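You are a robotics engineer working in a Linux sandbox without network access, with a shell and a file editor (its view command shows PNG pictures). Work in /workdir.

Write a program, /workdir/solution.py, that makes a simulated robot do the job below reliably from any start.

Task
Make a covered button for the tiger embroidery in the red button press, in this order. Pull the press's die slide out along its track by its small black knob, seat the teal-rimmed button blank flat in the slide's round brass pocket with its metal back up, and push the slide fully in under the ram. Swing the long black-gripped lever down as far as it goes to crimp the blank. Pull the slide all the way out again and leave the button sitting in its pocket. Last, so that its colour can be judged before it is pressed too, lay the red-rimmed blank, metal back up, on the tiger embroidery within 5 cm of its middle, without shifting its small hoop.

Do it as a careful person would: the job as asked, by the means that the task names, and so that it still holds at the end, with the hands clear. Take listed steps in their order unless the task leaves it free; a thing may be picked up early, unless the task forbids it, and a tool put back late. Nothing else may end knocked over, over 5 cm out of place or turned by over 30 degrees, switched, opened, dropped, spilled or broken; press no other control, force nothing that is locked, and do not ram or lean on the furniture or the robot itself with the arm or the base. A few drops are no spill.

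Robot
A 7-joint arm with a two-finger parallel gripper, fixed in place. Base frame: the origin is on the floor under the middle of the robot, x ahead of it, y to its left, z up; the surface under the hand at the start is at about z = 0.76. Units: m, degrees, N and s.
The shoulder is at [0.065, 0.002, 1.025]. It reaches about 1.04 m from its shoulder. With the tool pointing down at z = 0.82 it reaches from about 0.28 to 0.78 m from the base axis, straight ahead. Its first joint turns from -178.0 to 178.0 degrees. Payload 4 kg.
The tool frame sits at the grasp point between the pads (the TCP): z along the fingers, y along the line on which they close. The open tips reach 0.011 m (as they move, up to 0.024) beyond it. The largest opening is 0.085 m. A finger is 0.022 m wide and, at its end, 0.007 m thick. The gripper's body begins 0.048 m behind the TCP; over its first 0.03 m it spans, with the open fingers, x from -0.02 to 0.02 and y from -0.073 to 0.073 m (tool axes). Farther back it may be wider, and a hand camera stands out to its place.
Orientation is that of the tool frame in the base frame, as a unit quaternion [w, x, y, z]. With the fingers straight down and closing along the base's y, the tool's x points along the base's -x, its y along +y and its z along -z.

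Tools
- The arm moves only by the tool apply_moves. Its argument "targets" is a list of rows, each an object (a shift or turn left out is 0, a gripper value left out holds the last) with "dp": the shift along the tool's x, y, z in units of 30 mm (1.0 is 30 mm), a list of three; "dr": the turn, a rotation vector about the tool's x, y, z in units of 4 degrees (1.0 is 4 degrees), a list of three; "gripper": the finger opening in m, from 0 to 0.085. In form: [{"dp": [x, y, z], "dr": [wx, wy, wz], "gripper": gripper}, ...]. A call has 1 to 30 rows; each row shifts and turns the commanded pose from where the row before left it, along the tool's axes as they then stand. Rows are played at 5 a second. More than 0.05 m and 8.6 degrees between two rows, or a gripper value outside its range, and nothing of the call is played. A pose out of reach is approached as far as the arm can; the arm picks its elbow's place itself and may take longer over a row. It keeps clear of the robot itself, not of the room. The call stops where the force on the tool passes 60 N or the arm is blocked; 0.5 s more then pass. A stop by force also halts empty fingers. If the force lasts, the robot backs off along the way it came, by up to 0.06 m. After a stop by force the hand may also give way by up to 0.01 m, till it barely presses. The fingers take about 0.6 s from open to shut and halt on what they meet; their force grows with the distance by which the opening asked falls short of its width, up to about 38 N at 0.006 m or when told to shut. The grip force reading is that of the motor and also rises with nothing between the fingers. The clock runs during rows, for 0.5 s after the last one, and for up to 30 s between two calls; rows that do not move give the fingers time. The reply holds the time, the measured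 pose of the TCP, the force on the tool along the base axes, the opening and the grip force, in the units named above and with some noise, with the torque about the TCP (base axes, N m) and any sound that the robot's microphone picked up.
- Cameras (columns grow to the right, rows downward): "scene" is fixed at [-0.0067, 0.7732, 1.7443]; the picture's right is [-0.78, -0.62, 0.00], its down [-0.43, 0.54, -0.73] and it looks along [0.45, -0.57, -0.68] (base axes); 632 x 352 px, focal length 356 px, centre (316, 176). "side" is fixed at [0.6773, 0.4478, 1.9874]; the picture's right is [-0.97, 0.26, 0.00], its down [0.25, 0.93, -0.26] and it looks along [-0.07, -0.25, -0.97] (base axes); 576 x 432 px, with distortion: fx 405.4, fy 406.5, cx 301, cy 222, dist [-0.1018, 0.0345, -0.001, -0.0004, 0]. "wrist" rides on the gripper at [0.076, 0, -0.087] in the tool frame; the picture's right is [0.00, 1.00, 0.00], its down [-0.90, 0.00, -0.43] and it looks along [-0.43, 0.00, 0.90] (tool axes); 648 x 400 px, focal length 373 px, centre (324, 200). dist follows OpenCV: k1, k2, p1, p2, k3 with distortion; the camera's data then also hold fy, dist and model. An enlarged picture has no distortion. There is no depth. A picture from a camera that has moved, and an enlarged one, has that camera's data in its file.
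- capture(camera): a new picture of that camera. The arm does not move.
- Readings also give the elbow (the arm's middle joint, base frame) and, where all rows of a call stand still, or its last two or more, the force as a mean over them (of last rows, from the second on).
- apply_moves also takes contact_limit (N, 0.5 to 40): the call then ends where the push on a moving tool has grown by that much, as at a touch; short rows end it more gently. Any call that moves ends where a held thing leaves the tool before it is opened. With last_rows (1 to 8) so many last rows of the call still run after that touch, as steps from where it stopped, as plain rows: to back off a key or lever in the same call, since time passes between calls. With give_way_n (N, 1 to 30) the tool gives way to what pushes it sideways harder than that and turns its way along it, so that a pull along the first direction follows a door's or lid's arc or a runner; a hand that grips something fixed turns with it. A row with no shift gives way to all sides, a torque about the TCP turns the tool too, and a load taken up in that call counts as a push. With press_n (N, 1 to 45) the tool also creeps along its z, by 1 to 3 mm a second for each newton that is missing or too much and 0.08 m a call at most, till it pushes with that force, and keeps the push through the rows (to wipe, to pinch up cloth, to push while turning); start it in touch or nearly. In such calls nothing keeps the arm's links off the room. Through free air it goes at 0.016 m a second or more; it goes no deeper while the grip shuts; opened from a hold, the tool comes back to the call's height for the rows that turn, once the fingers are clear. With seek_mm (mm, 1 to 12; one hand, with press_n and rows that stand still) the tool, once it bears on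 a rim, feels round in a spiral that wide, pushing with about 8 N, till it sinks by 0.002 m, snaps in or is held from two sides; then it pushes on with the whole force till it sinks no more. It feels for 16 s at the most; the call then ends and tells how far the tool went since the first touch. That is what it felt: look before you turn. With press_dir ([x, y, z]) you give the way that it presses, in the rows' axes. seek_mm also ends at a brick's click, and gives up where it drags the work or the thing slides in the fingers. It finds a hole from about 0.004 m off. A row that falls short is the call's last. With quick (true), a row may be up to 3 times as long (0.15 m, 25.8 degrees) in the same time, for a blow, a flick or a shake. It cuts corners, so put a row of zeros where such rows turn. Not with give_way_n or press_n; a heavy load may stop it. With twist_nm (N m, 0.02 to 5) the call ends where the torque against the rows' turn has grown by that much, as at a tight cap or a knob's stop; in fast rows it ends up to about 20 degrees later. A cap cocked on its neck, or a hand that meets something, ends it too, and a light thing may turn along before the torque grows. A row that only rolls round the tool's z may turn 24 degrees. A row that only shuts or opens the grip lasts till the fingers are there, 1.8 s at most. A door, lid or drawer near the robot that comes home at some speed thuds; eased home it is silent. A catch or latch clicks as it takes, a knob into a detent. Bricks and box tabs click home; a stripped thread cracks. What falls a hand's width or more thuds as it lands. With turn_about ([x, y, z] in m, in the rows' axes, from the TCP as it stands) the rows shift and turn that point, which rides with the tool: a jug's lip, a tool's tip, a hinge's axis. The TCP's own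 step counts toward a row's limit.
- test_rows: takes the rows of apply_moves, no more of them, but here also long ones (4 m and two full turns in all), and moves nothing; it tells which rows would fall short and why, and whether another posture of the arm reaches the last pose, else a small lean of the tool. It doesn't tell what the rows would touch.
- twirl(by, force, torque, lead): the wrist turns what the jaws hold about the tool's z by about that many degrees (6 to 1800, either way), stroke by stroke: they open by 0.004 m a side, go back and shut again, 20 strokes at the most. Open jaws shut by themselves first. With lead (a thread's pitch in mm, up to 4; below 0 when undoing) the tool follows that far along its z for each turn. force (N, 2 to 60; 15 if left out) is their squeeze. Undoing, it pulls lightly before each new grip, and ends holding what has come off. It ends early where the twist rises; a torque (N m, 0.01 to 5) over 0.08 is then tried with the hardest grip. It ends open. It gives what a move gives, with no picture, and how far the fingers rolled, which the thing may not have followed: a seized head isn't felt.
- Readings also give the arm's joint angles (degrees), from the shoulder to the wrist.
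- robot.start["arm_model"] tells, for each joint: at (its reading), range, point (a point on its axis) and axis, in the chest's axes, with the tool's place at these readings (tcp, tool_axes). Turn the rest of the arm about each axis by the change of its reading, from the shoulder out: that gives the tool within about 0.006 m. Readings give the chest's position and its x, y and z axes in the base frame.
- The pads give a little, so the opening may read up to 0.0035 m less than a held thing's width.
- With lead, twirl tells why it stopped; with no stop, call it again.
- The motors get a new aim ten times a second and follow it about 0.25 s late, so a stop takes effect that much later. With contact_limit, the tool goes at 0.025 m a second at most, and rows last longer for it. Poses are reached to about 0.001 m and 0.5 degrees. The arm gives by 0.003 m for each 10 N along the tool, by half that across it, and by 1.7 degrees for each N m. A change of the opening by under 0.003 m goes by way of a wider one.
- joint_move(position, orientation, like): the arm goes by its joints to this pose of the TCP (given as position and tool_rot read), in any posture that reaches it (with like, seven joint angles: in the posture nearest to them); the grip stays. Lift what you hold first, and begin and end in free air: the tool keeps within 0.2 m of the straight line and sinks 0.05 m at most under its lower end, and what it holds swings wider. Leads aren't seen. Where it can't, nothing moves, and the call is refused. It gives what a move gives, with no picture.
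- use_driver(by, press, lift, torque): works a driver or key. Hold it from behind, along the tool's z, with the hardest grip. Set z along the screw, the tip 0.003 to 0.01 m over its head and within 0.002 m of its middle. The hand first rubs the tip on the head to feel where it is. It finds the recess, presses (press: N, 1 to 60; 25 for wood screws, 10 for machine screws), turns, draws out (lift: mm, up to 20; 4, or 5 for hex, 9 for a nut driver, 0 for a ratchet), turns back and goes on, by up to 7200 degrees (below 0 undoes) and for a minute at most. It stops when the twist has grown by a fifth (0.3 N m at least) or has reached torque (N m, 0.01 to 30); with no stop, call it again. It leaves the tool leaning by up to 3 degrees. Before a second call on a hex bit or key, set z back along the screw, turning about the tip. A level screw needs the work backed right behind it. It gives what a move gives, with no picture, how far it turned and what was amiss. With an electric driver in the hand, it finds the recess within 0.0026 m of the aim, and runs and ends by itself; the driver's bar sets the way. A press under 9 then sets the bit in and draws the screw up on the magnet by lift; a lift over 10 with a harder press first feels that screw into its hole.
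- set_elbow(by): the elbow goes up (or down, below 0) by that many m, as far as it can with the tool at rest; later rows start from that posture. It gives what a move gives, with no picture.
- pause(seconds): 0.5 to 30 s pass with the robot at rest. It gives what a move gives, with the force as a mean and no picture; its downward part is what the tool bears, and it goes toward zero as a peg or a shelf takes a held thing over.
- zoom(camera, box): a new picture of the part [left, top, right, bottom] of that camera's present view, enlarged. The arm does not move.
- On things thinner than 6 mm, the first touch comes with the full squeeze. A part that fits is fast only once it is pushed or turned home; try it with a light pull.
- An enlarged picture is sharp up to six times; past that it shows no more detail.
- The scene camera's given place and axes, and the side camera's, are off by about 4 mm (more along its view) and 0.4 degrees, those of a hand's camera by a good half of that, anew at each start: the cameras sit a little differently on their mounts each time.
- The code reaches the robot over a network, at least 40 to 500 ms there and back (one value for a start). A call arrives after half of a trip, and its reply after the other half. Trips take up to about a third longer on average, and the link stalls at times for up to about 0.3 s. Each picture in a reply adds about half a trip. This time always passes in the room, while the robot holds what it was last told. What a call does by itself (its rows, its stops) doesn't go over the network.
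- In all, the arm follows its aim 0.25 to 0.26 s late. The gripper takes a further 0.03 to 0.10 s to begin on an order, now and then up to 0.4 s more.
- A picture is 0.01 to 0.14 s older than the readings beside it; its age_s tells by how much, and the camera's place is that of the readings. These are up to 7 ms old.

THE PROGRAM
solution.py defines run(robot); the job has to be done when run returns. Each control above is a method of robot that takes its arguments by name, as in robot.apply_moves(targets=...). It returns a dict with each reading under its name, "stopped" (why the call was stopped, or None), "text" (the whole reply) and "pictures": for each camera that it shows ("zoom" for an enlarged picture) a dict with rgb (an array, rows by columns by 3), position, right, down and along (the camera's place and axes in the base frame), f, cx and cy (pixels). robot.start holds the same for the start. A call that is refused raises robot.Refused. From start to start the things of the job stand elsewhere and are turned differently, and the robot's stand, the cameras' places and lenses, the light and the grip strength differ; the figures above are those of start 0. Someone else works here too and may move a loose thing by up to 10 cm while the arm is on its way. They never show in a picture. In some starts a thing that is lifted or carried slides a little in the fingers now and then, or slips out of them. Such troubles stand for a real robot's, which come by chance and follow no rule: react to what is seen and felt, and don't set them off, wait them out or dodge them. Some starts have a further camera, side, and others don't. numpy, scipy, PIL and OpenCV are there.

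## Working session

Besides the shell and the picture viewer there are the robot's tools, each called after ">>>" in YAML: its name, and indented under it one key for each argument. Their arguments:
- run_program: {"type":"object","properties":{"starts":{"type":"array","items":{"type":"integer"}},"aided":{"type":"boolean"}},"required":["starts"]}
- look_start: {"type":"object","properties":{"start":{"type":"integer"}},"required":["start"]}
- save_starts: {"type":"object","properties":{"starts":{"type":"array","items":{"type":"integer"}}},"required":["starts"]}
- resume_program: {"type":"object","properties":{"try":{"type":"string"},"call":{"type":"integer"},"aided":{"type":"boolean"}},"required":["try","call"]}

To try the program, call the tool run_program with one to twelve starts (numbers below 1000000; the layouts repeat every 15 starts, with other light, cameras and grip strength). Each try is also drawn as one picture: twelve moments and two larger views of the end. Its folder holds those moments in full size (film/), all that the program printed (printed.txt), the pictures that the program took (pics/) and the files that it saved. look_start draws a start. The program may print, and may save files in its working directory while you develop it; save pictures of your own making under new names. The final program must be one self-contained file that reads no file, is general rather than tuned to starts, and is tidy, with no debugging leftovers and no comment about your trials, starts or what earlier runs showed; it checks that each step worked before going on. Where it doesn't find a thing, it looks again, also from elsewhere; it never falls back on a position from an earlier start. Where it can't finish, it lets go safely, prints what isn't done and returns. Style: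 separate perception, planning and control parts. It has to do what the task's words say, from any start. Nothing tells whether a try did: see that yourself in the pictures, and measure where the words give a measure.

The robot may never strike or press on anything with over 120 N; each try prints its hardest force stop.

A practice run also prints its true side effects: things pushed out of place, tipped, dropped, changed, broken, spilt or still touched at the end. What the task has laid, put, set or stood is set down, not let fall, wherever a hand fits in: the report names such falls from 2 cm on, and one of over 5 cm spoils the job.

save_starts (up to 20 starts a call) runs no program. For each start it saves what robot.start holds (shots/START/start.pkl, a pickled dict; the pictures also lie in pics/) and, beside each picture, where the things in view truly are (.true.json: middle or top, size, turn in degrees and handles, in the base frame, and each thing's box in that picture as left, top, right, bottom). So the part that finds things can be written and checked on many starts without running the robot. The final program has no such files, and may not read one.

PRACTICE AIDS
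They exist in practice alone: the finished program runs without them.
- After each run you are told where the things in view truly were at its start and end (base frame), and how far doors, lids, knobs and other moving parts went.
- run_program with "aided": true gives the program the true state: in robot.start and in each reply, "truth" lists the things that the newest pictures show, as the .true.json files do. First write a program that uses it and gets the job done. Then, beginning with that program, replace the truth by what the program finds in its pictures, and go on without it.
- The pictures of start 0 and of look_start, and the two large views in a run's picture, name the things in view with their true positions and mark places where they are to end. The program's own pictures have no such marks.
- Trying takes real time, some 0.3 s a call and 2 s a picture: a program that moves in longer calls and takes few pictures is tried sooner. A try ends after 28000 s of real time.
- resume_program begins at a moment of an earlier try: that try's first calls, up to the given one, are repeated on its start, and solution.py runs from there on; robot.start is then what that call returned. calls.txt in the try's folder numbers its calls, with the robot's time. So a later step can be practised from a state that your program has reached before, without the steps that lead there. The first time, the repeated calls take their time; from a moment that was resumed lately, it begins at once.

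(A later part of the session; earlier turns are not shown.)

```bash
cd /workdir && cat src/g_control.py src/h_job.py dev/hooks.py dev/resume.py
```

```text
# ======================================================================================
# Control
# ======================================================================================

WIDE_OPEN, HALF_OPEN, SHUT = 0.085, 0.040, 0.0


class Arm:
    """Moves the tool along poses, and keeps the newest readings."""

    def __init__(self, robot):
        self.robot = robot
        self.readings = robot.start
        self.kinematics = Kinematics(robot.start)

    def call(self, control, **arguments):
        try:
            self.readings = {**self.readings, **getattr(self.robot, control)(**arguments)}
        except self.robot.Refused as refusal:
            raise JobError(f"{control} was refused ({refusal})") from None
        return self.readings

    @property
    def pose(self):
        w, x, y, z = self.readings["tool_rot"]
        return Pose(np.array(self.readings["position"]), Rotation.from_quat([x, y, z, w]).as_matrix())

    @property
    def force(self):
        return np.array(self.readings["ft_force"])

    def holds(self, width):
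        return abs(self.readings["opening"] - width) < 0.004 and self.readings["finger_force"] > 5.0

    def play(self, poses, step, start=None, **limits):
        """Go through the poses in steps; returns why the tool stopped early, or None."""
        last, rows = start or self.pose, []
        for pose in subdivide(last, poses, step, 7.0):
            rows.append({"dp": (last.R.T @ (pose.p - last.p) / 0.03).tolist(),
                         "dr": (turn_between(last.R, pose.R) / 4.0).tolist()})
            last = pose
        for first in range(0, len(rows), 30):
            if self.call("apply_moves", targets=rows[first:first + 30], **limits)["stopped"]:
                return self.readings["stopped"]
        return None

    def move(self, poses, step=0.03, **options):
        """A move that is to meet nothing."""
        why = self.play(poses, step, **options)
        if why:
            raise JobError(f"the arm was stopped ({why})")

    def feel(self, pose, newtons, step=0.002):
        """A slow move that ends at a touch; tells whether it did."""
        return self.play([pose], step, contact_limit=newtons) is not None

    def settle(self, pose):
        """Take out what is left of the error at a pose."""
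        for _ in range(3):
            if np.linalg.norm(pose.p - self.pose.p) < 0.0007:
                break
            self.move([shifted(self.pose, 0.55 * (pose.p - self.pose.p))])

    def grip(self, opening):
        self.call("apply_moves", targets=[{"gripper": opening}])

    def reach(self, options, press):
        """Go to the start of the best option's legs; returns them, or None if there is no way to any."""
        choice = choose_route(self.kinematics, np.array(self.readings["joint angles"]), options, press)
        if choice is None:
            return None
        route, legs = choice
        if route.posture is not None:
            self.change_posture(route.posture, press)
        self.move(route.way, 0.04)
        return legs

    def change_posture(self, posture, press):
        self.move(next(crossings(self.pose, Pose(staging_pose(self.pose).p, self.pose.R), press)), 0.04)
        goal = self.kinematics.forward(posture)[0]
        x, y, z, w = Rotation.from_matrix(goal.R).as_quat()
        self.call("joint_move", position=goal.p.tolist(), orientation=[w, x, y, z], like=posture.tolist())


class Eye:
    """Takes pictures with the hand's camera, and keeps what is known of the error of its mount."""

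    def __init__(self, arm):
        self.arm = arm
        self.mount = np.zeros(6)
        first = View(arm.readings["pictures"]["wrist"], self.mount)
        self.size, tool = first.size, arm.pose
        self.on_tool = first.stated._replace(position=tool.R.T @ (first.stated.position - tool.p),
                                             axes=tool.R.T @ first.stated.axes)

    def look(self):
        return View(self.arm.call("capture", camera="wrist")["pictures"]["wrist"], self.mount)

    def zoom(self, place, height):
        """An enlarged picture round a place, about this many metres high there."""
        tool = self.arm.pose
        place = tool.R.T @ (place - tool.p)
        part = np.clip(self.on_tool.f * height / max(self.on_tool.depth(place), 0.05) / self.size[1], 1 / 6, 1)
        half = part * self.size / 2
        middle = np.clip(self.on_tool.project(place), half, self.size - half)
        box = [int(edge) for edge in (*(middle - half), *(middle + half))]
        return View(self.arm.call("zoom", camera="wrist", box=box)["pictures"]["zoom"], self.mount)


# ======================================================================================
# The job
# ======================================================================================

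COLOURS = ("teal", "red")
CRIMP_FORCE = 32.0


class Job:
    """The steps of the job, and what is known of the things."""

    def __init__(self, robot):
        self.arm = Arm(robot)
        self.eye = Eye(self.arm)
        self.press = None
        self.sightings = []     # of the press's bolts
        self.travel = None      # of the slide
        self.places = {}        # where the press, the blanks and the hoop were last seen
        self.overviews = []
        self.held = None        # the blank in the fingers, in the tool frame

    def steps(self):
        return [("find the press", self.find_press),
                ("pull the slide out", lambda: self.move_slide(SLIDE_TRAVEL)),
                ("seat the teal blank in the pocket", self.seat_blank),
                ("push the slide in", lambda: self.move_slide(0.0)),
                ("crimp the blank", self.crimp),
                ("pull the slide out again", self.present_button),
                ("lay the red blank on the embroidery", self.lay_blank)]

    def go(self, options, purpose):
        legs = self.arm.reach(options, self.press)
        if legs is None:
            raise JobError(f"the arm has no way to {purpose}")
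        return legs[0]

    def go_to_view(self, poses):
        return self.arm.reach(in_order([pose] for pose in poses), self.press) is not None

    # Looking for things

    def search(self, names):
        """Look the table over until these things have been seen."""
        for pose in survey_poses(1 if azimuth(self.arm.pose.p) > 0 else -1):
            if all(name in self.places for name in names):
                return
            if self.go_to_view([pose]):
                self.note(self.eye.look())

    def note(self, view):
        """Keep the places of the things in a picture from high up that are not known yet."""
        self.overviews = [view] + self.overviews[:5]
        if self.press is None and (press := spot_press(view)):
            self.press, self.places["press"] = press, press.origin
        if "hoop" not in self.places and (hoop := spot_hoop(view)) is not None:
            self.places["hoop"] = hoop
        for colour in COLOURS:
            if colour not in self.places and (blank := self.confirm_blank(view, colour)):
                self.places[colour] = blank.foot

    def confirm_blank(self, view, colour):
        """The blank of this colour in the present view, if an enlarged picture bears it out."""
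        for place in spot_blanks(view, colour)[:2]:
            close = self.eye.zoom(place, 0.08)
            if blank := find_blank(close, colour, place):
                return at_level(close, blank, TABLE_Z + BACK_HEIGHT)._replace(normal=UP)
        return None

    def place_of(self, name):
        self.search([name])
        if name not in self.places:
            raise JobError(f"the {name}{' blank' * (name in COLOURS)} is not to be seen")
        return self.places[name]

    # The press

    def find_press(self):
        self.search(["press", "hoop", *COLOURS])
        self.place_of("press")
        for poses in reversed(press_views(self.press)):
            if self.go_to_view(poses):
                view = self.eye.look()
                if not self.sightings:
                    self.press = match_press(view, self.press.origin, 0.02, self.press.heading + np.arange(-6, 7),
                                             0.0015) or self.press
                self.refine_press(view)
        if len(self.sightings) < 6:
            self.press, self.sightings = None, []
            del self.places["press"]
            raise JobError("too few of the press's bolts are to be seen")

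    def refine_press(self, view):
        self.sightings += find_bolts(view, self.press, 0.005 if len(self.sightings) > 2 else 0.011)
        if len(self.sightings) > 2:
            self.press, self.eye.mount = fit_press(self.press, self.sightings)
            view.camera = view.stated.remounted(self.eye.mount)

    def look_at_slide(self):
        if not self.go_to_view(slide_views(self.press)):
            raise JobError("the arm has no way to look at the slide")
        view = self.eye.look()
        self.refine_press(view)
        self.travel = slide_travel(view, self.press)
        if self.travel is None:
            raise JobError("the slide is not to be seen")

    def move_slide(self, goal):
        """Take the slide by its knob to one end of its track."""
        arm = self.arm
        if self.travel is None:
            self.look_at_slide()
        hold = knob_pose(self.press, self.travel)
        beyond = knob_pose(self.press, goal + np.copysign(0.006, goal - SLIDE_TRAVEL / 2))
        front = before_press(self.press, hold.R)
        self.go(in_order([[front, hold, beyond]]), "the slide's knob")
        self.travel = None
        arm.grip(HALF_OPEN)
        arm.move([backed_off(hold, 0.03)])
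        arm.move([hold], 0.005, contact_limit=8)
        arm.settle(hold)
        arm.grip(SHUT)
        if not arm.holds(KNOB_WIDTH):
            raise JobError("the fingers missed the knob")
        at_stop = arm.feel(beyond, 8, 0.005)
        arm.grip(HALF_OPEN)
        arm.move([backed_off(arm.pose, 0.05), front])
        self.look_at_slide()
        if not at_stop or abs(self.travel - goal) > 0.003:
            raise JobError("the slide is not at the end of its track")

    def crimp(self):
        """Swing the lever down until it stops on the blank, and lead it back up."""
        arm, press = self.arm, self.press
        near = backed_off(lever_pose(press, 0), 0.10)
        front = shifted(near, -0.07 * level(press.heading))
        self.go(in_order([[front, near] + [lever_pose(press, angle) for angle in range(0, 100, 10)]]), "the lever")
        arm.grip(0.06)
        arm.move([near])
        arm.move([lever_pose(press, 0)], 0.01, contact_limit=10)
        arm.settle(lever_pose(press, 0))
        arm.grip(SHUT)
        if not arm.holds(LEVER_WIDTH):
            raise JobError("the fingers missed the lever")
        angle, push = 0, 0.0
        for goal in (30, 55, 70, 78, *range(82, 104, 2)):
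            self.swing(angle, goal)
            angle, push = goal, arm.force @ turn("z", press.heading) @ turn("y", -goal)[:, 0]
            if push > CRIMP_FORCE:
                break
        reached = lever_angle(press, arm.pose)
        self.swing(angle, 3)
        arm.grip(0.06)
        arm.move([backed_off(arm.pose, 0.10), front])
        if push <= CRIMP_FORCE or reached < 76:
            raise JobError("the lever did not come down to its stop")

    def swing(self, start, goal):
        angles = np.linspace(start, goal, 2 + abs(goal - start) // 4)
        self.arm.move([lever_pose(self.press, angle) for angle in angles[1:]], start=lever_pose(self.press, start))

    def blank_in_pocket(self):
        """Whether the teal blank lies flat in the pocket, in the present view."""
        seat = self.press.pocket(self.travel) + BACK_HEIGHT * UP
        view = self.eye.zoom(seat, 0.055)
        blank = find_blank(view, "teal", seat)
        return bool(blank) and blank.tilt < 8 and apart(at_level(view, blank, seat[2]).back, seat) < 0.003

    def present_button(self):
        self.move_slide(SLIDE_TRAVEL)
        if not self.blank_in_pocket():
            raise JobError("the button is not in its pocket")

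    # The blanks

    def look_down_on(self, colour):
        """The blank where it lies now, and the picture from above that shows it."""
        for _ in range(2):
            if self.go_to_view(views_from_above(self.place_of(colour), 0.35)):
                view = self.eye.look()
                if blank := self.confirm_blank(view, colour):
                    self.places[colour] = blank.foot
                    return blank, view
            del self.places[colour]
        raise JobError(f"the {colour} blank is not where it was seen")

    def pick_up(self, colour, tilt, onward):
        arm = self.arm
        arm.grip(WIDE_OPEN)
        blank, view = self.look_down_on(colour)
        free_space = FreeSpace([view] + self.overviews, blank)
        arm.grip(HALF_OPEN)
        hover, *_ = self.go(grasp_options(free_space, blank, tilt, arm.pose, onward), f"the {colour} blank")
        view = self.eye.zoom(blank.back, 0.06)
        seen = find_blank(view, colour, blank.back)
        if seen is None or apart(seen.back, blank.back) > 0.012:
            raise JobError(f"the {colour} blank is no longer where it was")
        blank = at_level(view, seen, blank.back[2])._replace(normal=UP)
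        grasp = grasp_pose(blank.foot, heading_of(hover.R), tilt)
        above = shifted(grasp, 0.014 * UP)
        arm.move([above], 0.005, contact_limit=4)
        arm.settle(above)
        if arm.feel(grasp, 3, 0.003) and arm.pose.p[2] > grasp.p[2] + 0.003:
            raise JobError("the fingers met something beside the blank")
        arm.settle(grasp)
        arm.grip(SHUT)
        view = self.eye.zoom(blank.back, 0.04)
        seen = find_blank(view, colour, blank.back)
        if seen is None or not arm.holds(2 * BLANK_RADIUS):
            raise JobError(f"the fingers missed the {colour} blank")
        self.held = at_level(view, seen, blank.back[2])._replace(normal=UP).held_by(arm.pose)
        arm.move([hover], 0.01)

    def check_hold(self, colour):
        """See where the blank sits in the fingers now."""
        expected = self.held.carried_to(self.arm.pose)
        view = self.eye.zoom(expected.back, 0.04)
        seen = find_blank(view, colour, expected.back)
        if seen is None or not self.arm.holds(2 * BLANK_RADIUS):
            raise JobError(f"the {colour} blank has slipped")
        unmoved = at_level(view, seen, expected.back[2])._replace(normal=expected.normal)
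        if apart(unmoved.back, expected.back) > 0.001 or seen.normal @ expected.normal < np.cos(np.radians(6)):
            self.held = seen.held_by(self.arm.pose)
        else:
            self.held = unmoved.held_by(self.arm.pose)

    def set_down(self, foot, heading, clearance):
        """Lower the held blank on to a place, from this far above it until something touches, and let go."""
        arm = self.arm
        laying = laying_pose(self.held, foot, heading)
        above = shifted(laying, clearance * UP)
        arm.move([above], 0.005, contact_limit=4)
        arm.settle(above)
        if not arm.feel(shifted(arm.pose, -(clearance + 0.008) * UP), 2.5, 0.001):
            raise JobError("there is nothing under the blank")
        arm.grip(HALF_OPEN)
        self.held = None
        arm.move([shifted(arm.pose, 0.045 * UP)], 0.01)

    def seat_blank(self):
        press = self.press
        if self.held is None:
            tilt = least_tilt(self.arm.kinematics, press.pocket(SLIDE_TRAVEL), press.heading)
            self.pick_up("teal", tilt, lambda held: pocket_leg(press, held))
        _, hover, _ = self.go(in_order([pocket_leg(press, self.held)]), "the pocket")
        self.arm.move([hover], 0.015)
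        view = self.eye.look()
        self.refine_press(view)
        self.travel = slide_travel(view, self.press) or self.travel
        self.check_hold("teal")
        self.set_down(self.press.pocket(self.travel), self.press.heading, POCKET_RIM - POCKET_FLOOR + 0.004)
        if not self.blank_in_pocket():
            raise JobError("the teal blank does not lie flat in the pocket")

    def lay_blank(self):
        hoop = self.place_of("hoop")
        if self.held is None:
            tilt = least_tilt(self.arm.kinematics, hoop, azimuth(hoop) + 30)
            self.pick_up("red", tilt, lambda held: hoop_leg(hoop, held, 30))
        self.go(in_order(hoop_leg(hoop, self.held, spin) for spin in (30, -30, 50, -50)), "the hoop")
        seen = spot_hoop(self.eye.look())
        if seen is None:
            del self.places["hoop"]
            raise JobError("the hoop is no longer where it was")
        hoop = self.places["hoop"] = seen
        self.check_hold("red")
        heading = heading_of(self.arm.pose.R)
        self.arm.move([shifted(laying_pose(self.held, hoop, heading), 0.035 * UP)], 0.015)
        self.set_down(hoop, heading, 0.006)
        blank = find_blank(self.eye.zoom(hoop, 0.09), "red", hoop + BACK_HEIGHT * UP)
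        if blank is None or blank.tilt > 20 or apart(blank.back, hoop) > 0.03:
            raise JobError("the red blank does not lie on the embroidery")

    # After a mishap, and at the end

    def stand_back(self):
        arm = self.arm
        if not (self.held and arm.holds(2 * BLANK_RADIUS)):
            self.held = None
            arm.grip(max(HALF_OPEN, min(arm.readings["opening"] + 0.02, WIDE_OPEN)))
        arm.play([backed_off(arm.pose, 0.05)], 0.01)
        arm.play([at_height(arm.pose, max(arm.pose.p[2], TABLE_Z + CROSSING_HEIGHT))], 0.03)


def run(robot):
    job = Job(robot)
    steps = job.steps()
    setbacks = 0
    while steps and setbacks < 4:
        name, step = steps[0]
        try:
            step()
            print(f"Done: {name}.")
            steps, setbacks = steps[1:], 0
        except JobError as error:
            print(f"Setback ({name}): {error}.")
            setbacks += 1
            job.stand_back()
    job.stand_back()
    for name, _ in steps:
        print(f"Not done: {name}.")


# ---- development hooks ----
import builtins as _b, time as _t
np.set_printoptions(suppress=True, precision=1, linewidth=220)
_log = open('log.txt', 'w')
def LOG(*a): _b.print(*a, file=_log, flush=True)
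def print(*a):
    LOG('>>', *a)
    if not a[0].startswith('Done'): _b.print(*a)
_call = Arm.call
_n = [0]; TRUTH = []
def _logged(self, control, **k):
    r = _call(self, control, **k); _n[0] += 1
    ex = {a: b for a, b in k.items() if a not in ('targets', 'camera', 'position', 'orientation', 'like')}
    if 'targets' in k: ex['n'] = len(k['targets']); ex.update({'g': t['gripper'] for t in k['targets'] if 'gripper' in t})
    LOG('%3d %5.1f %s' % (_n[0], r['time'], control[:7]), ex, np.array(r['position']) * 1000, 'F', r['ft_force'], 'o', r['opening'], r['finger_force'], (r['stopped'] or '')[:130].replace('the force on the tool changed by as much as was asked; the commanded pose now lies on the row', 'TOUCH'), *[(a, b) for a, b in r.items() if 'sound' in a or 'hear' in a])
    if control in ('capture', 'zoom') and 'truth' in r:
        LOG('      truth', [(t['name'][:9], t.get('now', None), t.get('centre'), t.get('tilt')) for t in r['truth'] if t['name'] in ('button blank', 'die slide', 'tiger embroidery hoop')])
        TRUTH.append((_n[0], r['truth']))
        import pickle; pickle.dump(TRUTH, open('truth.pkl', 'wb'))
    return r
Arm.call = _logged
def _show(v):
    if isinstance(v, Blank): return 'Blank%s tilt %.1f' % (v.back * 1000, v.tilt)
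    if isinstance(v, Press): return 'Press%s %.2f' % (v.origin * 1000, v.heading)
    if isinstance(v, np.ndarray): return str(v * 1000) if v.shape != (6,) else '%s %s' % (v[:3] * 1000, np.round(v[3:] * 100))
    if isinstance(v, float): return '%.4f' % v
    if isinstance(v, (list, tuple)): return '[' + ', '.join(_show(x) for x in v[:4]) + ']'
    return str(v)
def _wrap(name):
    f = globals()[name]
    def g(*a, **k):
        v = f(*a, **k); LOG('      ', name, *[x for x in a if isinstance(x, str)], _show(v)); return v
    globals()[name] = g
for _name in ('spot_press', 'spot_hoop', 'spot_blanks', 'find_blank', 'at_level', 'fit_press', 'slide_travel', 'least_tilt', 'lever_angle'): _wrap(_name)
_choose = choose_route
def choose_route(kin, joints, options, press):
    t0 = _t.time(); options = list(options); v = _choose(kin, joints, options, press)
    if len(options) > 20: LOG('       costs', ' '.join('%d:%.1f' % (heading_of(o[1][0][0].R), o[0]) for o in options))
    LOG('       route', None if v is None else ('cost %.2f' % v[0].cost, v[0].posture, 'option', [i for i, o in enumerate(options) if o[1] is v[1]], 'heading %.0f' % heading_of(v[1][0][0].R)), '%.1fs' % (_t.time() - t0), 'q', joints)
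    return v

# ---- resume support ----
MODEL0={'arm_model': {'at': [107.38, -28.06, 68.73, 81.29, 27.39, 107.53, 147.67], 'range': [[-175.0, 175.0], [-126.0, 126.0], [-175.0, 175.0], [2.0, 145.0], [-175.0, 175.0], [-117.0, 117.0], [-175.0, 175.0]], 'point': [[0.06, 0.0, -0.1284], [0.0651, 0.0016, 0.0], [0.1008, -0.0909, 0.1856], [0.1266, -0.1811, 0.3741], [0.2908, -0.0706, 0.4399], [0.376, -0.0165, 0.4719], [0.3761, -0.0163, 0.3045]], 'axis': [[0.0, 0.0, 1.0], [-0.9543, -0.2988, 0.0], [-0.1406, 0.4489, -0.8824], [-0.5919, 0.6764, 0.4384], [-0.8058, -0.5092, -0.3023], [-0.5341, 0.8454, -0.0002], [-0.001, -0.0004, 1.0]], 'slides': [False, False, False, False, False, False, False], 'tcp': [0.3763, -0.0163, 0.1624], 'tool_axes': [[-1.0, 0.0008, -0.001], [0.0008, 1.0, 0.0004], [0.001, 0.0004, -1.0]]}, 'chest position': [0.0001, -0.0001, 1.0248], 'chest axes': [[1.0, 0.0, 0.0], [0.0, 1.0, 0.0], [0.0, 0.0, 1.0]]}

_K = Kinematics.__init__
Kinematics.__init__ = lambda self, start: _K(self, start if 'arm_model' in start else MODEL0)
def truth(job, name): return [t for t in job.arm.readings['truth'] if t['name'] == name]
```

```bash
cd /workdir && ls runs/014_start31 && grep -n "held thing" -B14 -A6 runs/014_start31/log.txt | cut -c1-260 | head -90
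```

```text
calls.txt
film
film.png
log.txt
pics
printed.txt
solution.py
truth.pkl
149- 76 144.0 apply_m {'n': 1} [ 833.  -223.4 1056.6] F [0.8, 0.1, 0.2] o 0.0605 0.0 
150- 77 144.9 apply_m {'n': 1} [ 833.6 -225.1 1058.1] F [0.2, 0.8, 0.3] o 0.0605 0.1 
151- 78 146.2 apply_m {'n': 1, 'g': 0.0} [ 833.5 -224.3 1057.8] F [-0.9, 0.6, -0.2] o 0.0235 25.6 
152- 79 148.5 apply_m {'n': 8} [ 748.9 -224.1 1039.3] F [0.5, 2.1, 1.1] o 0.0235 25.2 
153- 80 150.5 apply_m {'n': 7} [ 693.8 -224.2  993.9] F [-0.8, 1.5, 3.4] o 0.0235 26.0 
154- 81 152.0 apply_m {'n': 4} [ 671.1 -224.   955. ] F [-0.3, -0.1, 3.6] o 0.0235 26.0 
155- 82 153.3 apply_m {'n': 3} [ 664.1 -224.1  933.6] F [3.5, -0.7, 2.8] o 0.0235 25.5 
156- 83 154.3 apply_m {'n': 2} [ 661.6 -224.2  921.4] F [0.4, 2.0, 3.1] o 0.0235 25.6 
157- 84 155.2 apply_m {'n': 1} [ 661.  -223.9  918.1] F [1.1, 0.9, 6.5] o 0.0235 26.0 
158- 85 156.1 apply_m {'n': 1} [ 660.3 -224.1  917.4] F [-2.9, 2.4, 13.6] o 0.0235 25.9 
159- 86 157.0 apply_m {'n': 1} [ 660.5 -224.1  916.4] F [-2.8, 2.2, 19.1] o 0.0235 25.9 
160- 87 157.8 apply_m {'n': 1} [ 660.5 -224.1  911.4] F [-3.5, 1.2, 21.5] o 0.0235 25.3 
161- 88 158.7 apply_m {'n': 1} [ 660.7 -223.9  906.7] F [-1.5, 2.8, 20.7] o 0.0235 25.7 
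162- 89 159.6 apply_m {'n': 1} [ 660.7 -224.4  901.3] F [-1.8, 1.8, 21.1] o 0.0229 26.2 
163: 90 160.8 apply_m {'n': 1} [ 656.1 -223.7  875.4] F [-0.1, -1.0, -0.7] o 0.0002 20.7 stopped in row 1: the held thing left the tool; the commanded pose is now the measured one
164:>> Setback (crimp the blank): the arm was stopped (stopped in row 1: the held thing left the tool; the commanded pose is now the measured one).
165- 91 162.1 apply_m {'n': 1, 'g': 0.04} [ 656.3 -223.5  875.5] F [-0.4, -0.2, 1.0] o 0.0396 0.0 
166- 92 163.8 apply_m {'n': 5} [ 612.  -224.   896.6] F [0.1, 0.4, -0.2] o 0.0396 0.0 
167- 93 164.9 apply_m {'n': 2} [ 611.5 -223.7  930.3] F [0.8, -0.1, -0.3] o 0.0396 0.1 
168-       route ('cost 0.31', None, 'option', [0], 'heading -0') 0.0s q [ -38.1   37.6    2.   125.4 -133.4   54.   -14.4]
169- 94 167.8 apply_m {'n': 10} [ 680.7 -224.5 1114.1] F [0.3, 0.4, 0.1] o 0.0396 0.1 
170- 95 168.9 apply_m {'n': 1, 'g': 0.06} [ 680.7 -224.5 1114.1] F [-0.2, -0.5, 0.2] o 0.0598 0.0 
--
174- 99 176.5 apply_m {'n': 1} [ 833.1 -223.1 1056.7] F [0.4, 1.0, 0.7] o 0.0598 0.0 
175-100 177.4 apply_m {'n': 1} [ 834.3 -223.3 1057.3] F [-0.7, 0.0, -0.3] o 0.0598 0.0 
176-101 178.7 apply_m {'n': 1, 'g': 0.0} [ 834.2 -224.  1057.7] F [0.3, -1.0, -0.5] o 0.0236 25.8 
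177-102 181.0 apply_m {'n': 8} [ 749.8 -224.1 1039.2] F [1.5, -1.7, 1.3] o 0.0236 25.9 
178-103 183.1 apply_m {'n': 7} [ 693.5 -224.3  992.2] F [1.6, -0.5, 1.0] o 0.0236 25.9 
179-104 184.6 apply_m {'n': 4} [ 671.7 -224.1  953.9] F [-0.7, -0.9, 2.6] o 0.0236 25.6 
180-105 185.8 apply_m {'n': 3} [ 664.2 -224.   931.3] F [0.5, -2.6, 2.6] o 0.0236 25.6 
181-106 186.9 apply_m {'n': 2} [ 661.9 -224.2  921.4] F [6.1, -3.8, 1.6] o 0.0236 25.7 
182-107 187.8 apply_m {'n': 1} [ 661.5 -224.2  918.1] F [3.3, -2.0, 6.3] o 0.0236 26.4 
183-108 188.7 apply_m {'n': 1} [ 661.3 -223.9  916.9] F [0.9, -3.8, 12.3] o 0.0236 25.0 
184-109 189.5 apply_m {'n': 1} [ 661.  -224.2  916.4] F [0.2, -3.3, 17.8] o 0.0236 25.4 
185-110 190.4 apply_m {'n': 1} [ 661.  -223.9  913.5] F [-0.9, -1.2, 22.3] o 0.0236 26.0 
186-111 191.3 apply_m {'n': 1} [ 661.  -224.   907.1] F [-2.9, -2.3, 22.6] o 0.0232 26.2 
187-112 192.2 apply_m {'n': 1} [ 661.1 -224.2  902.1] F [-1.1, -2.6, 22.9] o 0.0232 25.7 
188:113 193.4 apply_m {'n': 1} [ 657.2 -221.5  875.5] F [0.4, -0.1, 0.3] o 0.0001 21.1 stopped in row 1: the held thing left the tool; the commanded pose is now the measured one
189:>> Setback (crimp the blank): the arm was stopped (stopped in row 1: the held thing left the tool; the commanded pose is now the measured one).
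190-114 194.5 apply_m {'n': 1, 'g': 0.04} [ 657.2 -221.5  875.4] F [-0.4, -0.4, 0.8] o 0.0398 0.1 
191-115 196.2 apply_m {'n': 5} [ 611.9 -221.1  895.8] F [0.0, 0.2, 0.4] o 0.0398 0.1 
192-116 197.3 apply_m {'n': 2} [ 612.  -221.2  928. ] F [-0.2, -0.6, -0.1] o 0.0398 0.1 
193-       route ('cost 1.21', array([   5.9,   11.7,   34.3,   85.1,   -6.6,   85.3, -151.8]), 'option', [0], 'heading -0') 0.2s q [ -38.8   37.9    0.7  125.5 -134.1   53.6  -13.6]
194-117 200.2 apply_m {'n': 10} [ 422.8 -154.1 1102.8] F [-0.7, -0.4, -0.3] o 0.0398 0.0 
195-118 205.9 joint_m {} [ 427.8 -140.3 1100.1] F [0.0, -0.5, 0.5] o 0.0398 0.1 
--
201-124 217.4 apply_m {'n': 1} [ 834.4 -224.5 1057.5] F [0.3, 0.1, 0.6] o 0.06 0.0 
202-125 218.3 apply_m {'n': 1} [ 833.4 -224.1 1057.2] F [-0.7, 0.0, -0.4] o 0.06 0.0 
203-126 219.6 apply_m {'n': 1, 'g': 0.0} [ 833.5 -224.2 1057.4] F [-0.9, -0.6, 1.2] o 0.0238 25.3 
204-127 221.9 apply_m {'n': 8} [ 750.4 -224.1 1039.6] F [2.5, -1.5, -0.5] o 0.0238 26.0 
205-128 224.0 apply_m {'n': 7} [ 693.1 -224.1  992.4] F [2.3, -0.5, 1.5] o 0.0238 25.8 
206-129 225.4 apply_m {'n': 4} [ 670.8 -224.2  954.2] F [8.5, -2.3, -0.9] o 0.0238 26.2 
207-130 226.7 apply_m {'n': 3} [ 663.9 -224.1  933.8] F [6.6, -0.6, 0.9] o 0.0238 25.3 
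208-131 228.0 apply_m {'n': 2} [ 660.9 -224.2  921.1] F [2.0, -0.2, 2.7] o 0.0238 25.3 
209-132 228.9 apply_m {'n': 1} [ 660.5 -224.   918.1] F [4.0, -1.8, 6.4] o 0.0238 24.9 
210-133 229.7 apply_m {'n': 1} [ 660.2 -224.1  917.4] F [-1.0, -1.2, 13.1] o 0.0238 25.2 
211-134 230.6 apply_m {'n': 1} [ 660.  -223.8  916.5] F [-0.4, -0.2, 17.9] o 0.0238 25.8 
212-135 231.5 apply_m {'n': 1} [ 660.6 -224.1  914.5] F [-3.4, 1.1, 23.8] o 0.0238 26.2 
213-136 232.3 apply_m {'n': 1} [ 660.4 -224.2  908.7] F [-4.5, 0.2, 23.7] o 0.0238 25.5 
214-137 233.4 apply_m {'n': 1} [ 660.5 -224.   901.3] F [-3.2, 1.6, 22.7] o 0.0231 26.3 
215:138 234.6 apply_m {'n': 1} [ 657.5 -224.6  877.3] F [0.2, 0.2, 1.0] o 0.0001 18.8 stopped in row 1: the held thing left the tool; the commanded pose is now the measured one
216:>> Setback (crimp the blank): the arm was stopped (stopped in row 1: the held thing left the tool; the commanded pose is now the measured one).
217-139 235.9 apply_m {'n': 1, 'g': 0.04} [ 657.6 -224.7  877.3] F [-0.5, 0.8, 0.2] o 0.0401 0.1 
218-140 237.6 apply_m {'n': 5} [ 612.8 -224.1  898.8] F [0.8, -0.5, 0.0] o 0.0401 0.0 
219-141 238.6 apply_m {'n': 2} [ 611.5 -225.2  928.9] F [-0.2, 0.0, 0.1] o 0.0401 0.0 
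220-       route ('cost 0.33', None, 'option', [0], 'heading -0') 0.0s q [ -37.5   37.5    2.9  125.2 -133.2   53.7  -15.1]
221-142 241.6 apply_m {'n': 10} [ 681.2 -223.3 1115.2] F [-1.1, 0.3, -0.2] o 0.0401 0.0 
222-143 242.7 apply_m {'n': 1, 'g': 0.06} [ 681.5 -223.5 1115.1] F [-1.1, 0.0, 0.5] o 0.0599 0.1 
--
226-147 250.5 apply_m {'n': 1} [ 833.3 -223.  1057.7] F [0.1, 0.3, -0.1] o 0.0599 0.1 
227-148 251.4 apply_m {'n': 1} [ 833.  -224.3 1057.1] F [-1.4, 0.1, 0.6] o 0.0599 0.0 
228-149 253.4 apply_m {'n': 1, 'g': 0.0} [ 832.9 -224.3 1056.5] F [-1.0, 0.8, -2.4] o 0.0235 26.1 
229-150 255.7 apply_m {'n': 8} [ 750.1 -224.  1039. ] F [5.1, 0.0, 0.2] o 0.0235 26.0 
230-151 257.8 apply_m {'n': 7} [ 696.  -224.   996.2] F [4.1, -0.5, 0.7] o 0.0235 25.7 
231-152 259.2 apply_m {'n': 4} [ 671.  -224.1  955.6] F [0.5, -1.8, 2.7] o 0.0235 26.0 
232-153 260.5 apply_m {'n': 3} [ 663.9 -224.2  934.6] F [4.6, -2.5, 1.5] o 0.0235 25.7 
233-154 261.6 apply_m {'n': 2} [ 660.9 -224.1  923.7] F [4.1, -1.1, 1.7] o 0.0235 26.0 
234-155 262.6 apply_m {'n': 1} [ 659.9 -224.3  917.9] F [1.1, -0.5, 4.5] o 0.0235 25.9 
235-156 263.4 apply_m {'n': 1} [ 659.9 -224.   916.8] F [-0.4, 0.5, 10.9] o 0.0235 26.1 
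236-157 264.3 apply_m {'n': 1} [ 659.6 -224.1  915.9] F [-4.3, 0.1, 17.3] o 0.0235 25.9 
237-158 265.2 apply_m {'n': 1} [ 660.  -224.   913.9] F [-2.7, -0.8, 22.7] o 0.0235 25.6 
238-159 266.1 apply_m {'n': 1} [ 660.1 -224.1  907.6] F [-4.1, 0.8, 23.3] o 0.0235 25.2 
239-160 267.0 apply_m {'n': 1} [ 660.4 -224.3  901.3] F [-1.7, -1.2, 21.0] o 0.0232 25.7 
240:161 268.4 apply_m {'n': 1} [ 657.3 -222.3  879.1] F [-0.4, -0.1, 0.3] o 0.0002 21.3 stopped in row 1: the held thing left the tool; the commanded pose is now the measured one
241:>> Setback (crimp the blank): the arm was stopped (stopped in row 1: the held thing left the tool; the commanded pose is now the measured one).
242-162 270.4 apply_m {'n': 1, 'g': 0.04} [ 657.3 -222.5  877.7] F [1.1, 0.0, -0.1] o 0.0399 0.2 
243-163 272.1 apply_m {'n': 5} [ 611.3 -222.3  897.4] F [-0.7, 0.1, 0.4] o 0.0399 0.0 
244-164 273.1 apply_m {'n': 2} [ 610.5 -221.   929.8] F [0.3, 0.0, -0.3] o 0.0399 0.1 
245-165 274.2 apply_m {'n': 1, 'g': 0.059899999999999995} [ 610.3 -221.1  929.5] F [-1.1, 0.5, -0.4] o 0.0598 0.0 
246-166 275.9 apply_m {'n': 5} [ 565.1 -221.   950.1] F [0.1, 0.0, -0.2] o 0.0598 0.1 
```

```bash
cd /workdir && for s in 31 32 33 34 35 36; do echo == $s; cat runs/014_start$s/printed.txt | cut -c1-400; grep -n "'g': 0.0}" runs/014_start$s/log.txt | cut -c1-160 | head -5; done; cat runs/011_start0/printed.txt; grep -n "lever_angle" -B24 -A6 runs/014_start36/log.txt | cut -c1-200
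```

```text
== 31
Setback (crimp the blank): the arm was stopped (stopped in row 1: the held thing left the tool; the commanded pose is now the measured one).
Setback (crimp the blank): the arm was stopped (stopped in row 1: the held thing left the tool; the commanded pose is now the measured one).
Setback (crimp the blank): the arm was stopped (stopped in row 1: the held thing left the tool; the commanded pose is now the measured one).
Setback (crimp the blank): the arm was stopped (stopped in row 1: the held thing left the tool; the commanded pose is now the measured one).
Not done: crimp the blank.
Not done: pull the slide out again.
Not done: lay the red blank on the embroidery.
59: 24  47.5 apply_m {'n': 1, 'g': 0.0} [ 761.4 -190.1  812.5] F [-0.6, -1.8, -0.1] o 0.0159 25.5 
95: 43  79.2 apply_m {'n': 1, 'g': 0.0} [ 355.4 -166.2  785.7] F [-0.2, -0.5, 0.7] o 0.0288 26.1 
130: 63 115.4 apply_m {'n': 1, 'g': 0.0} [ 679.2 -190.1  812.3] F [-0.8, -0.2, -0.7] o 0.0158 25.9 
151: 78 146.2 apply_m {'n': 1, 'g': 0.0} [ 833.5 -224.3 1057.8] F [-0.9, 0.6, -0.2] o 0.0235 25.6 
176:101 178.7 apply_m {'n': 1, 'g': 0.0} [ 834.2 -224.  1057.7] F [0.3, -1.0, -0.5] o 0.0236 25.8 
== 32
Setback (crimp the blank): the arm was stopped (stopped in row 1: the held thing left the tool; the commanded pose is now the measured one).
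Setback (crimp the blank): the arm was stopped (stopped in row 1: the held thing left the tool; the commanded pose is now the measured one).
Setback (crimp the blank): the arm was stopped (stopped in row 1: the held thing left the tool; the commanded pose is now the measured one).
Setback (crimp the blank): the arm was stopped (stopped in row 1: the held thing left the tool; the commanded pose is now the measured one).
Not done: crimp the blank.
Not done: pull the slide out again.
Not done: lay the red blank on the embroidery.
61: 24  49.4 apply_m {'n': 1, 'g': 0.0} [811.    9.8 812.9] F [0.1, -2.1, -0.1] o 0.0157 34.7 
98: 44  84.7 apply_m {'n': 1, 'g': 0.0} [339.7  42.1 786.4] F [-0.4, 0.4, -0.3] o 0.0285 34.6 
137: 68 126.4 apply_m {'n': 1, 'g': 0.0} [728.7  10.1 811.7] F [2.0, -2.1, -0.3] o 0.0161 34.4 
156: 81 155.9 apply_m {'n': 1, 'g': 0.0} [ 883.2  -24.2 1058.1] F [-3.0, -1.6, 0.5] o 0.0234 34.9 
181:104 190.1 apply_m {'n': 1, 'g': 0.0} [ 883.1  -24.2 1057.7] F [1.1, -0.5, 1.1] o 0.0236 34.6 
== 33
Setback (crimp the blank): the arm was stopped (stopped in row 1: the held thing left the tool; the commanded pose is now the measured one).
Setback (crimp the blank): the arm was stopped (stopped in row 1: the held thing left the tool; the commanded pose is now the measured one).
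Setback (crimp the blank): the arm was stopped (stopped in row 1: the held thing left the tool; the commanded pose is now the measured one).
Setback (crimp the blank): the arm was stopped (stopped in row 1: the held thing left the tool; the commanded pose is now the measured one).
Not done: crimp the blank.
Not done: pull the slide out again.
Not done: lay the red blank on the embroidery.
52: 22  42.6 apply_m {'n': 1, 'g': 0.0} [ 439.5 -708.   813.6] F [-0.1, -0.6, -0.1] o 0.0161 30.5 
90: 43  75.9 apply_m {'n': 1, 'g': 0.0} [ 138.8 -306.1  786. ] F [0.2, 0.6, -1.0] o 0.0287 29.5 
129: 67 115.1 apply_m {'n': 1, 'g': 0.0} [ 382.2 -650.3  812.6] F [-1.9, -1.5, 0.8] o 0.0159 29.7 
148: 80 144.1 apply_m {'n': 1, 'g': 0.0} [ 466.9 -783.3 1057.3] F [-1.0, -0.6, -0.1] o 0.0237 30.1 
177:107 186.4 apply_m {'n': 1, 'g': 0.0} [ 466.4 -783.  1057.2] F [-0.1, -0.6, 0.1] o 0.0237 30.0 
== 34
Setback (crimp the blank): the arm was stopped (stopped in row 1: the held thing left the tool; the commanded pose is now the measured one).
Setback (crimp the blank): the arm was stopped (stopped in row 1: the held thing left the tool; the commanded pose is now the measured one).
Setback (crimp the blank): the arm was stopped (stopped in row 1: the held thing left the tool; the commanded pose is now the measured one).
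Setback (crimp the blank): the arm was stopped (stopped in row 1: the held thing left the tool; the commanded pose is now the measured one).
Not done: crimp the blank.
Not done: pull the slide out again.
Not done: lay the red blank on the embroidery.
62: 25  54.6 apply_m {'n': 1, 'g': 0.0} [ 762.  -140.1  812.9] F [-0.9, -0.5, 0.1] o 0.0161 19.7 
99: 45  91.2 apply_m {'n': 1, 'g': 0.0} [314.6 -13.9 786.2] F [-0.1, 0.5, -0.1] o 0.0286 19.2 
137: 68 134.1 apply_m {'n': 1, 'g': 0.0} [ 679.4 -140.   813.1] F [-0.5, -1.1, 0.0] o 0.0161 19.7 
153: 78 157.4 apply_m {'n': 1, 'g': 0.0} [ 833.3 -174.3 1057.9] F [0.2, -0.7, -0.4] o 0.0238 20.0 
178:101 201.6 apply_m {'n': 1, 'g': 0.0} [ 833.1 -173.9 1057.2] F [0.4, -0.4, -0.1] o 0.0235 19.9 
== 35
Setback (seat the teal blank in the pocket): the fingers met something beside the blank.
Setback (seat the teal blank in the pocket): the fingers met something beside the blank.
Setback (seat the teal blank in the pocket): the fingers met something beside the blank.
Setback (seat the teal blank in the pocket): the fingers met something beside the blank.
Not done: seat the teal blank in the pocket.
Not done: push the slide in.
Not done: crimp the blank.
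Not done: pull the slide out again.
Not done: lay the red blank on the embroidery.
57: 26  64.9 apply_m {'n': 1, 'g': 0.0} [812.5  10.1 812.3] F [-0.2, 0.5, 0.0] o 0.0161 31.7 
== 36
63: 26  64.2 apply_m {'n': 1, 'g': 0.0} [811.1 -90.  813.1] F [0.1, 0.5, 0.0] o 0.0161 42.8 
98: 44  97.1 apply_m {'n': 1, 'g': 0.0} [362.6  37.2 786.1] F [-0.1, -0.3, -0.6] o 0.0287 43.2 
135: 66 138.8 apply_m {'n': 1, 'g': 0.0} [729.6 -90.  812.5] F [-0.4, 2.8, -0.2] o 0.016 42.6 
152: 77 162.7 apply_m {'n': 1, 'g': 0.0} [ 883.7 -123.9 1056.4] F [0.2, 2.3, -0.7] o 0.0234 42.8 
177: 99 198.8 apply_m {'n': 1, 'g': 0.0} [810.2 -90.1 813.2] F [-0.9, 2.2, 0.1] o 0.0164 42.2 
Setback (lay the red blank on the embroidery): the red blank has slipped.
Setback (lay the red blank on the embroidery): the red blank has slipped.
Setback (lay the red blank on the embroidery): the red blank has slipped.
Setback (lay the red blank on the embroidery): the red blank has slipped.
Not done: lay the red blank on the embroidery.
140- 70 149.4 apply_m {'n': 10} [751.  -92.8 913.3] F [0.4, -1.0, 0.1] o 0.04 0.1 
141- 71 149.4 capture {} [751.  -92.8 913.3] F [0.4, -1.0, 0.1] o 0.04 0.1 
142-      truth [('die slide', -0.0, [0.849, -0.09, 0.78], None), ('button bl', None, [0.859, -0.09, 0.793], 0), ('button bl', None, [0.372, 0.329, 0.767], 0), ('tiger emb', None, [0.57, 0.492, 0.767]
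143-       fit_press [Press[859.8 -90.9 760.3] -0.21, [-0.7 -0.7  1.1] [-19.   7.   4.]]
144-       slide_travel 0.0006
145->> Done: push the slide in.
146-       route ('cost 0.00', None, 'option', [0], 'heading -0') 0.0s q [   7.    56.6   44.1   49.4  -39.9   75.3 -154.5]
147- 72 152.8 apply_m {'n': 10} [ 729.2 -124.5 1113.9] F [-0.1, 0.6, 0.2] o 0.04 0.1 
148- 73 154.0 apply_m {'n': 1, 'g': 0.06} [ 729.4 -124.3 1114.1] F [0.7, -0.5, 0.8] o 0.0597 0.1 
149- 74 155.4 apply_m {'n': 3} [ 800.8 -125.7 1114.8] F [0.3, -1.0, 0.1] o 0.0597 0.1 
150- 75 160.3 apply_m {'contact_limit': 10, 'n': 11} [ 885.4 -123.4 1057.4] F [0.0, 1.0, -0.3] o 0.0597 0.0 
151- 76 161.3 apply_m {'n': 1} [ 883.6 -125.2 1057.4] F [0.1, 0.0, 0.4] o 0.0597 0.0 
152- 77 162.7 apply_m {'n': 1, 'g': 0.0} [ 883.7 -123.9 1056.4] F [0.2, 2.3, -0.7] o 0.0234 42.8 
153- 78 165.1 apply_m {'n': 8} [ 801.8 -124.  1039. ] F [4.0, 1.6, -0.8] o 0.0234 42.5 
154- 79 167.3 apply_m {'n': 7} [ 745.5 -123.8  993.7] F [5.6, 0.0, 1.5] o 0.0234 42.4 
155- 80 168.8 apply_m {'n': 4} [ 723.3 -124.   956.4] F [4.4, 2.1, 2.3] o 0.0234 42.6 
156- 81 170.2 apply_m {'n': 3} [ 715.6 -123.9  934.5] F [7.0, 1.7, 0.9] o 0.0234 42.2 
157- 82 171.5 apply_m {'n': 2} [ 713.2 -123.9  923.4] F [5.6, 2.0, 2.8] o 0.0234 42.5 
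158- 83 172.5 apply_m {'n': 1} [ 712.4 -124.   920. ] F [6.1, 1.4, 4.0] o 0.0234 42.6 
159- 84 173.6 apply_m {'n': 1} [ 712.2 -123.9  918.3] F [4.3, 1.3, 10.1] o 0.0234 42.8 
160- 85 174.6 apply_m {'n': 1} [ 712.1 -123.9  917.8] F [3.8, 1.9, 17.0] o 0.0234 43.0 
161- 86 175.6 apply_m {'n': 1} [ 711.9 -123.9  917.3] F [1.7, 2.4, 22.8] o 0.0234 42.5 
162- 87 176.6 apply_m {'n': 1} [ 711.9 -123.9  916.8] F [-1.5, 3.0, 29.0] o 0.0234 42.8 
163- 88 177.6 apply_m {'n': 1} [ 711.6 -123.9  915.8] F [-3.8, 2.7, 35.2] o 0.0234 42.6 
164:       lever_angle 83.0348
165- 89 183.1 apply_m {'n': 23} [ 874.1 -124.1 1056.3] F [0.5, -0.8, -1.8] o 0.0234 42.6 
166- 90 184.3 apply_m {'n': 1, 'g': 0.06} [ 874.2 -123.9 1058.5] F [-0.6, 0.2, -0.1] o 0.0606 0.2 
167- 91 186.5 apply_m {'n': 7} [ 727.5 -125.9 1115.1] F [0.4, 0.1, -0.2] o 0.0606 0.0 
168->> Done: crimp the blank.
169-       route ('cost 0.00', None, 'option', [0], 'heading -0') 0.0s q [   1.3   20.8   25.4   94.7  -66.9   25.5 -109.7]
170- 92 189.4 apply_m {'n': 10} [700.1 -90.4 941.1] F [0.2, -0.4, 0.2] o 0.0606 0.2 
```

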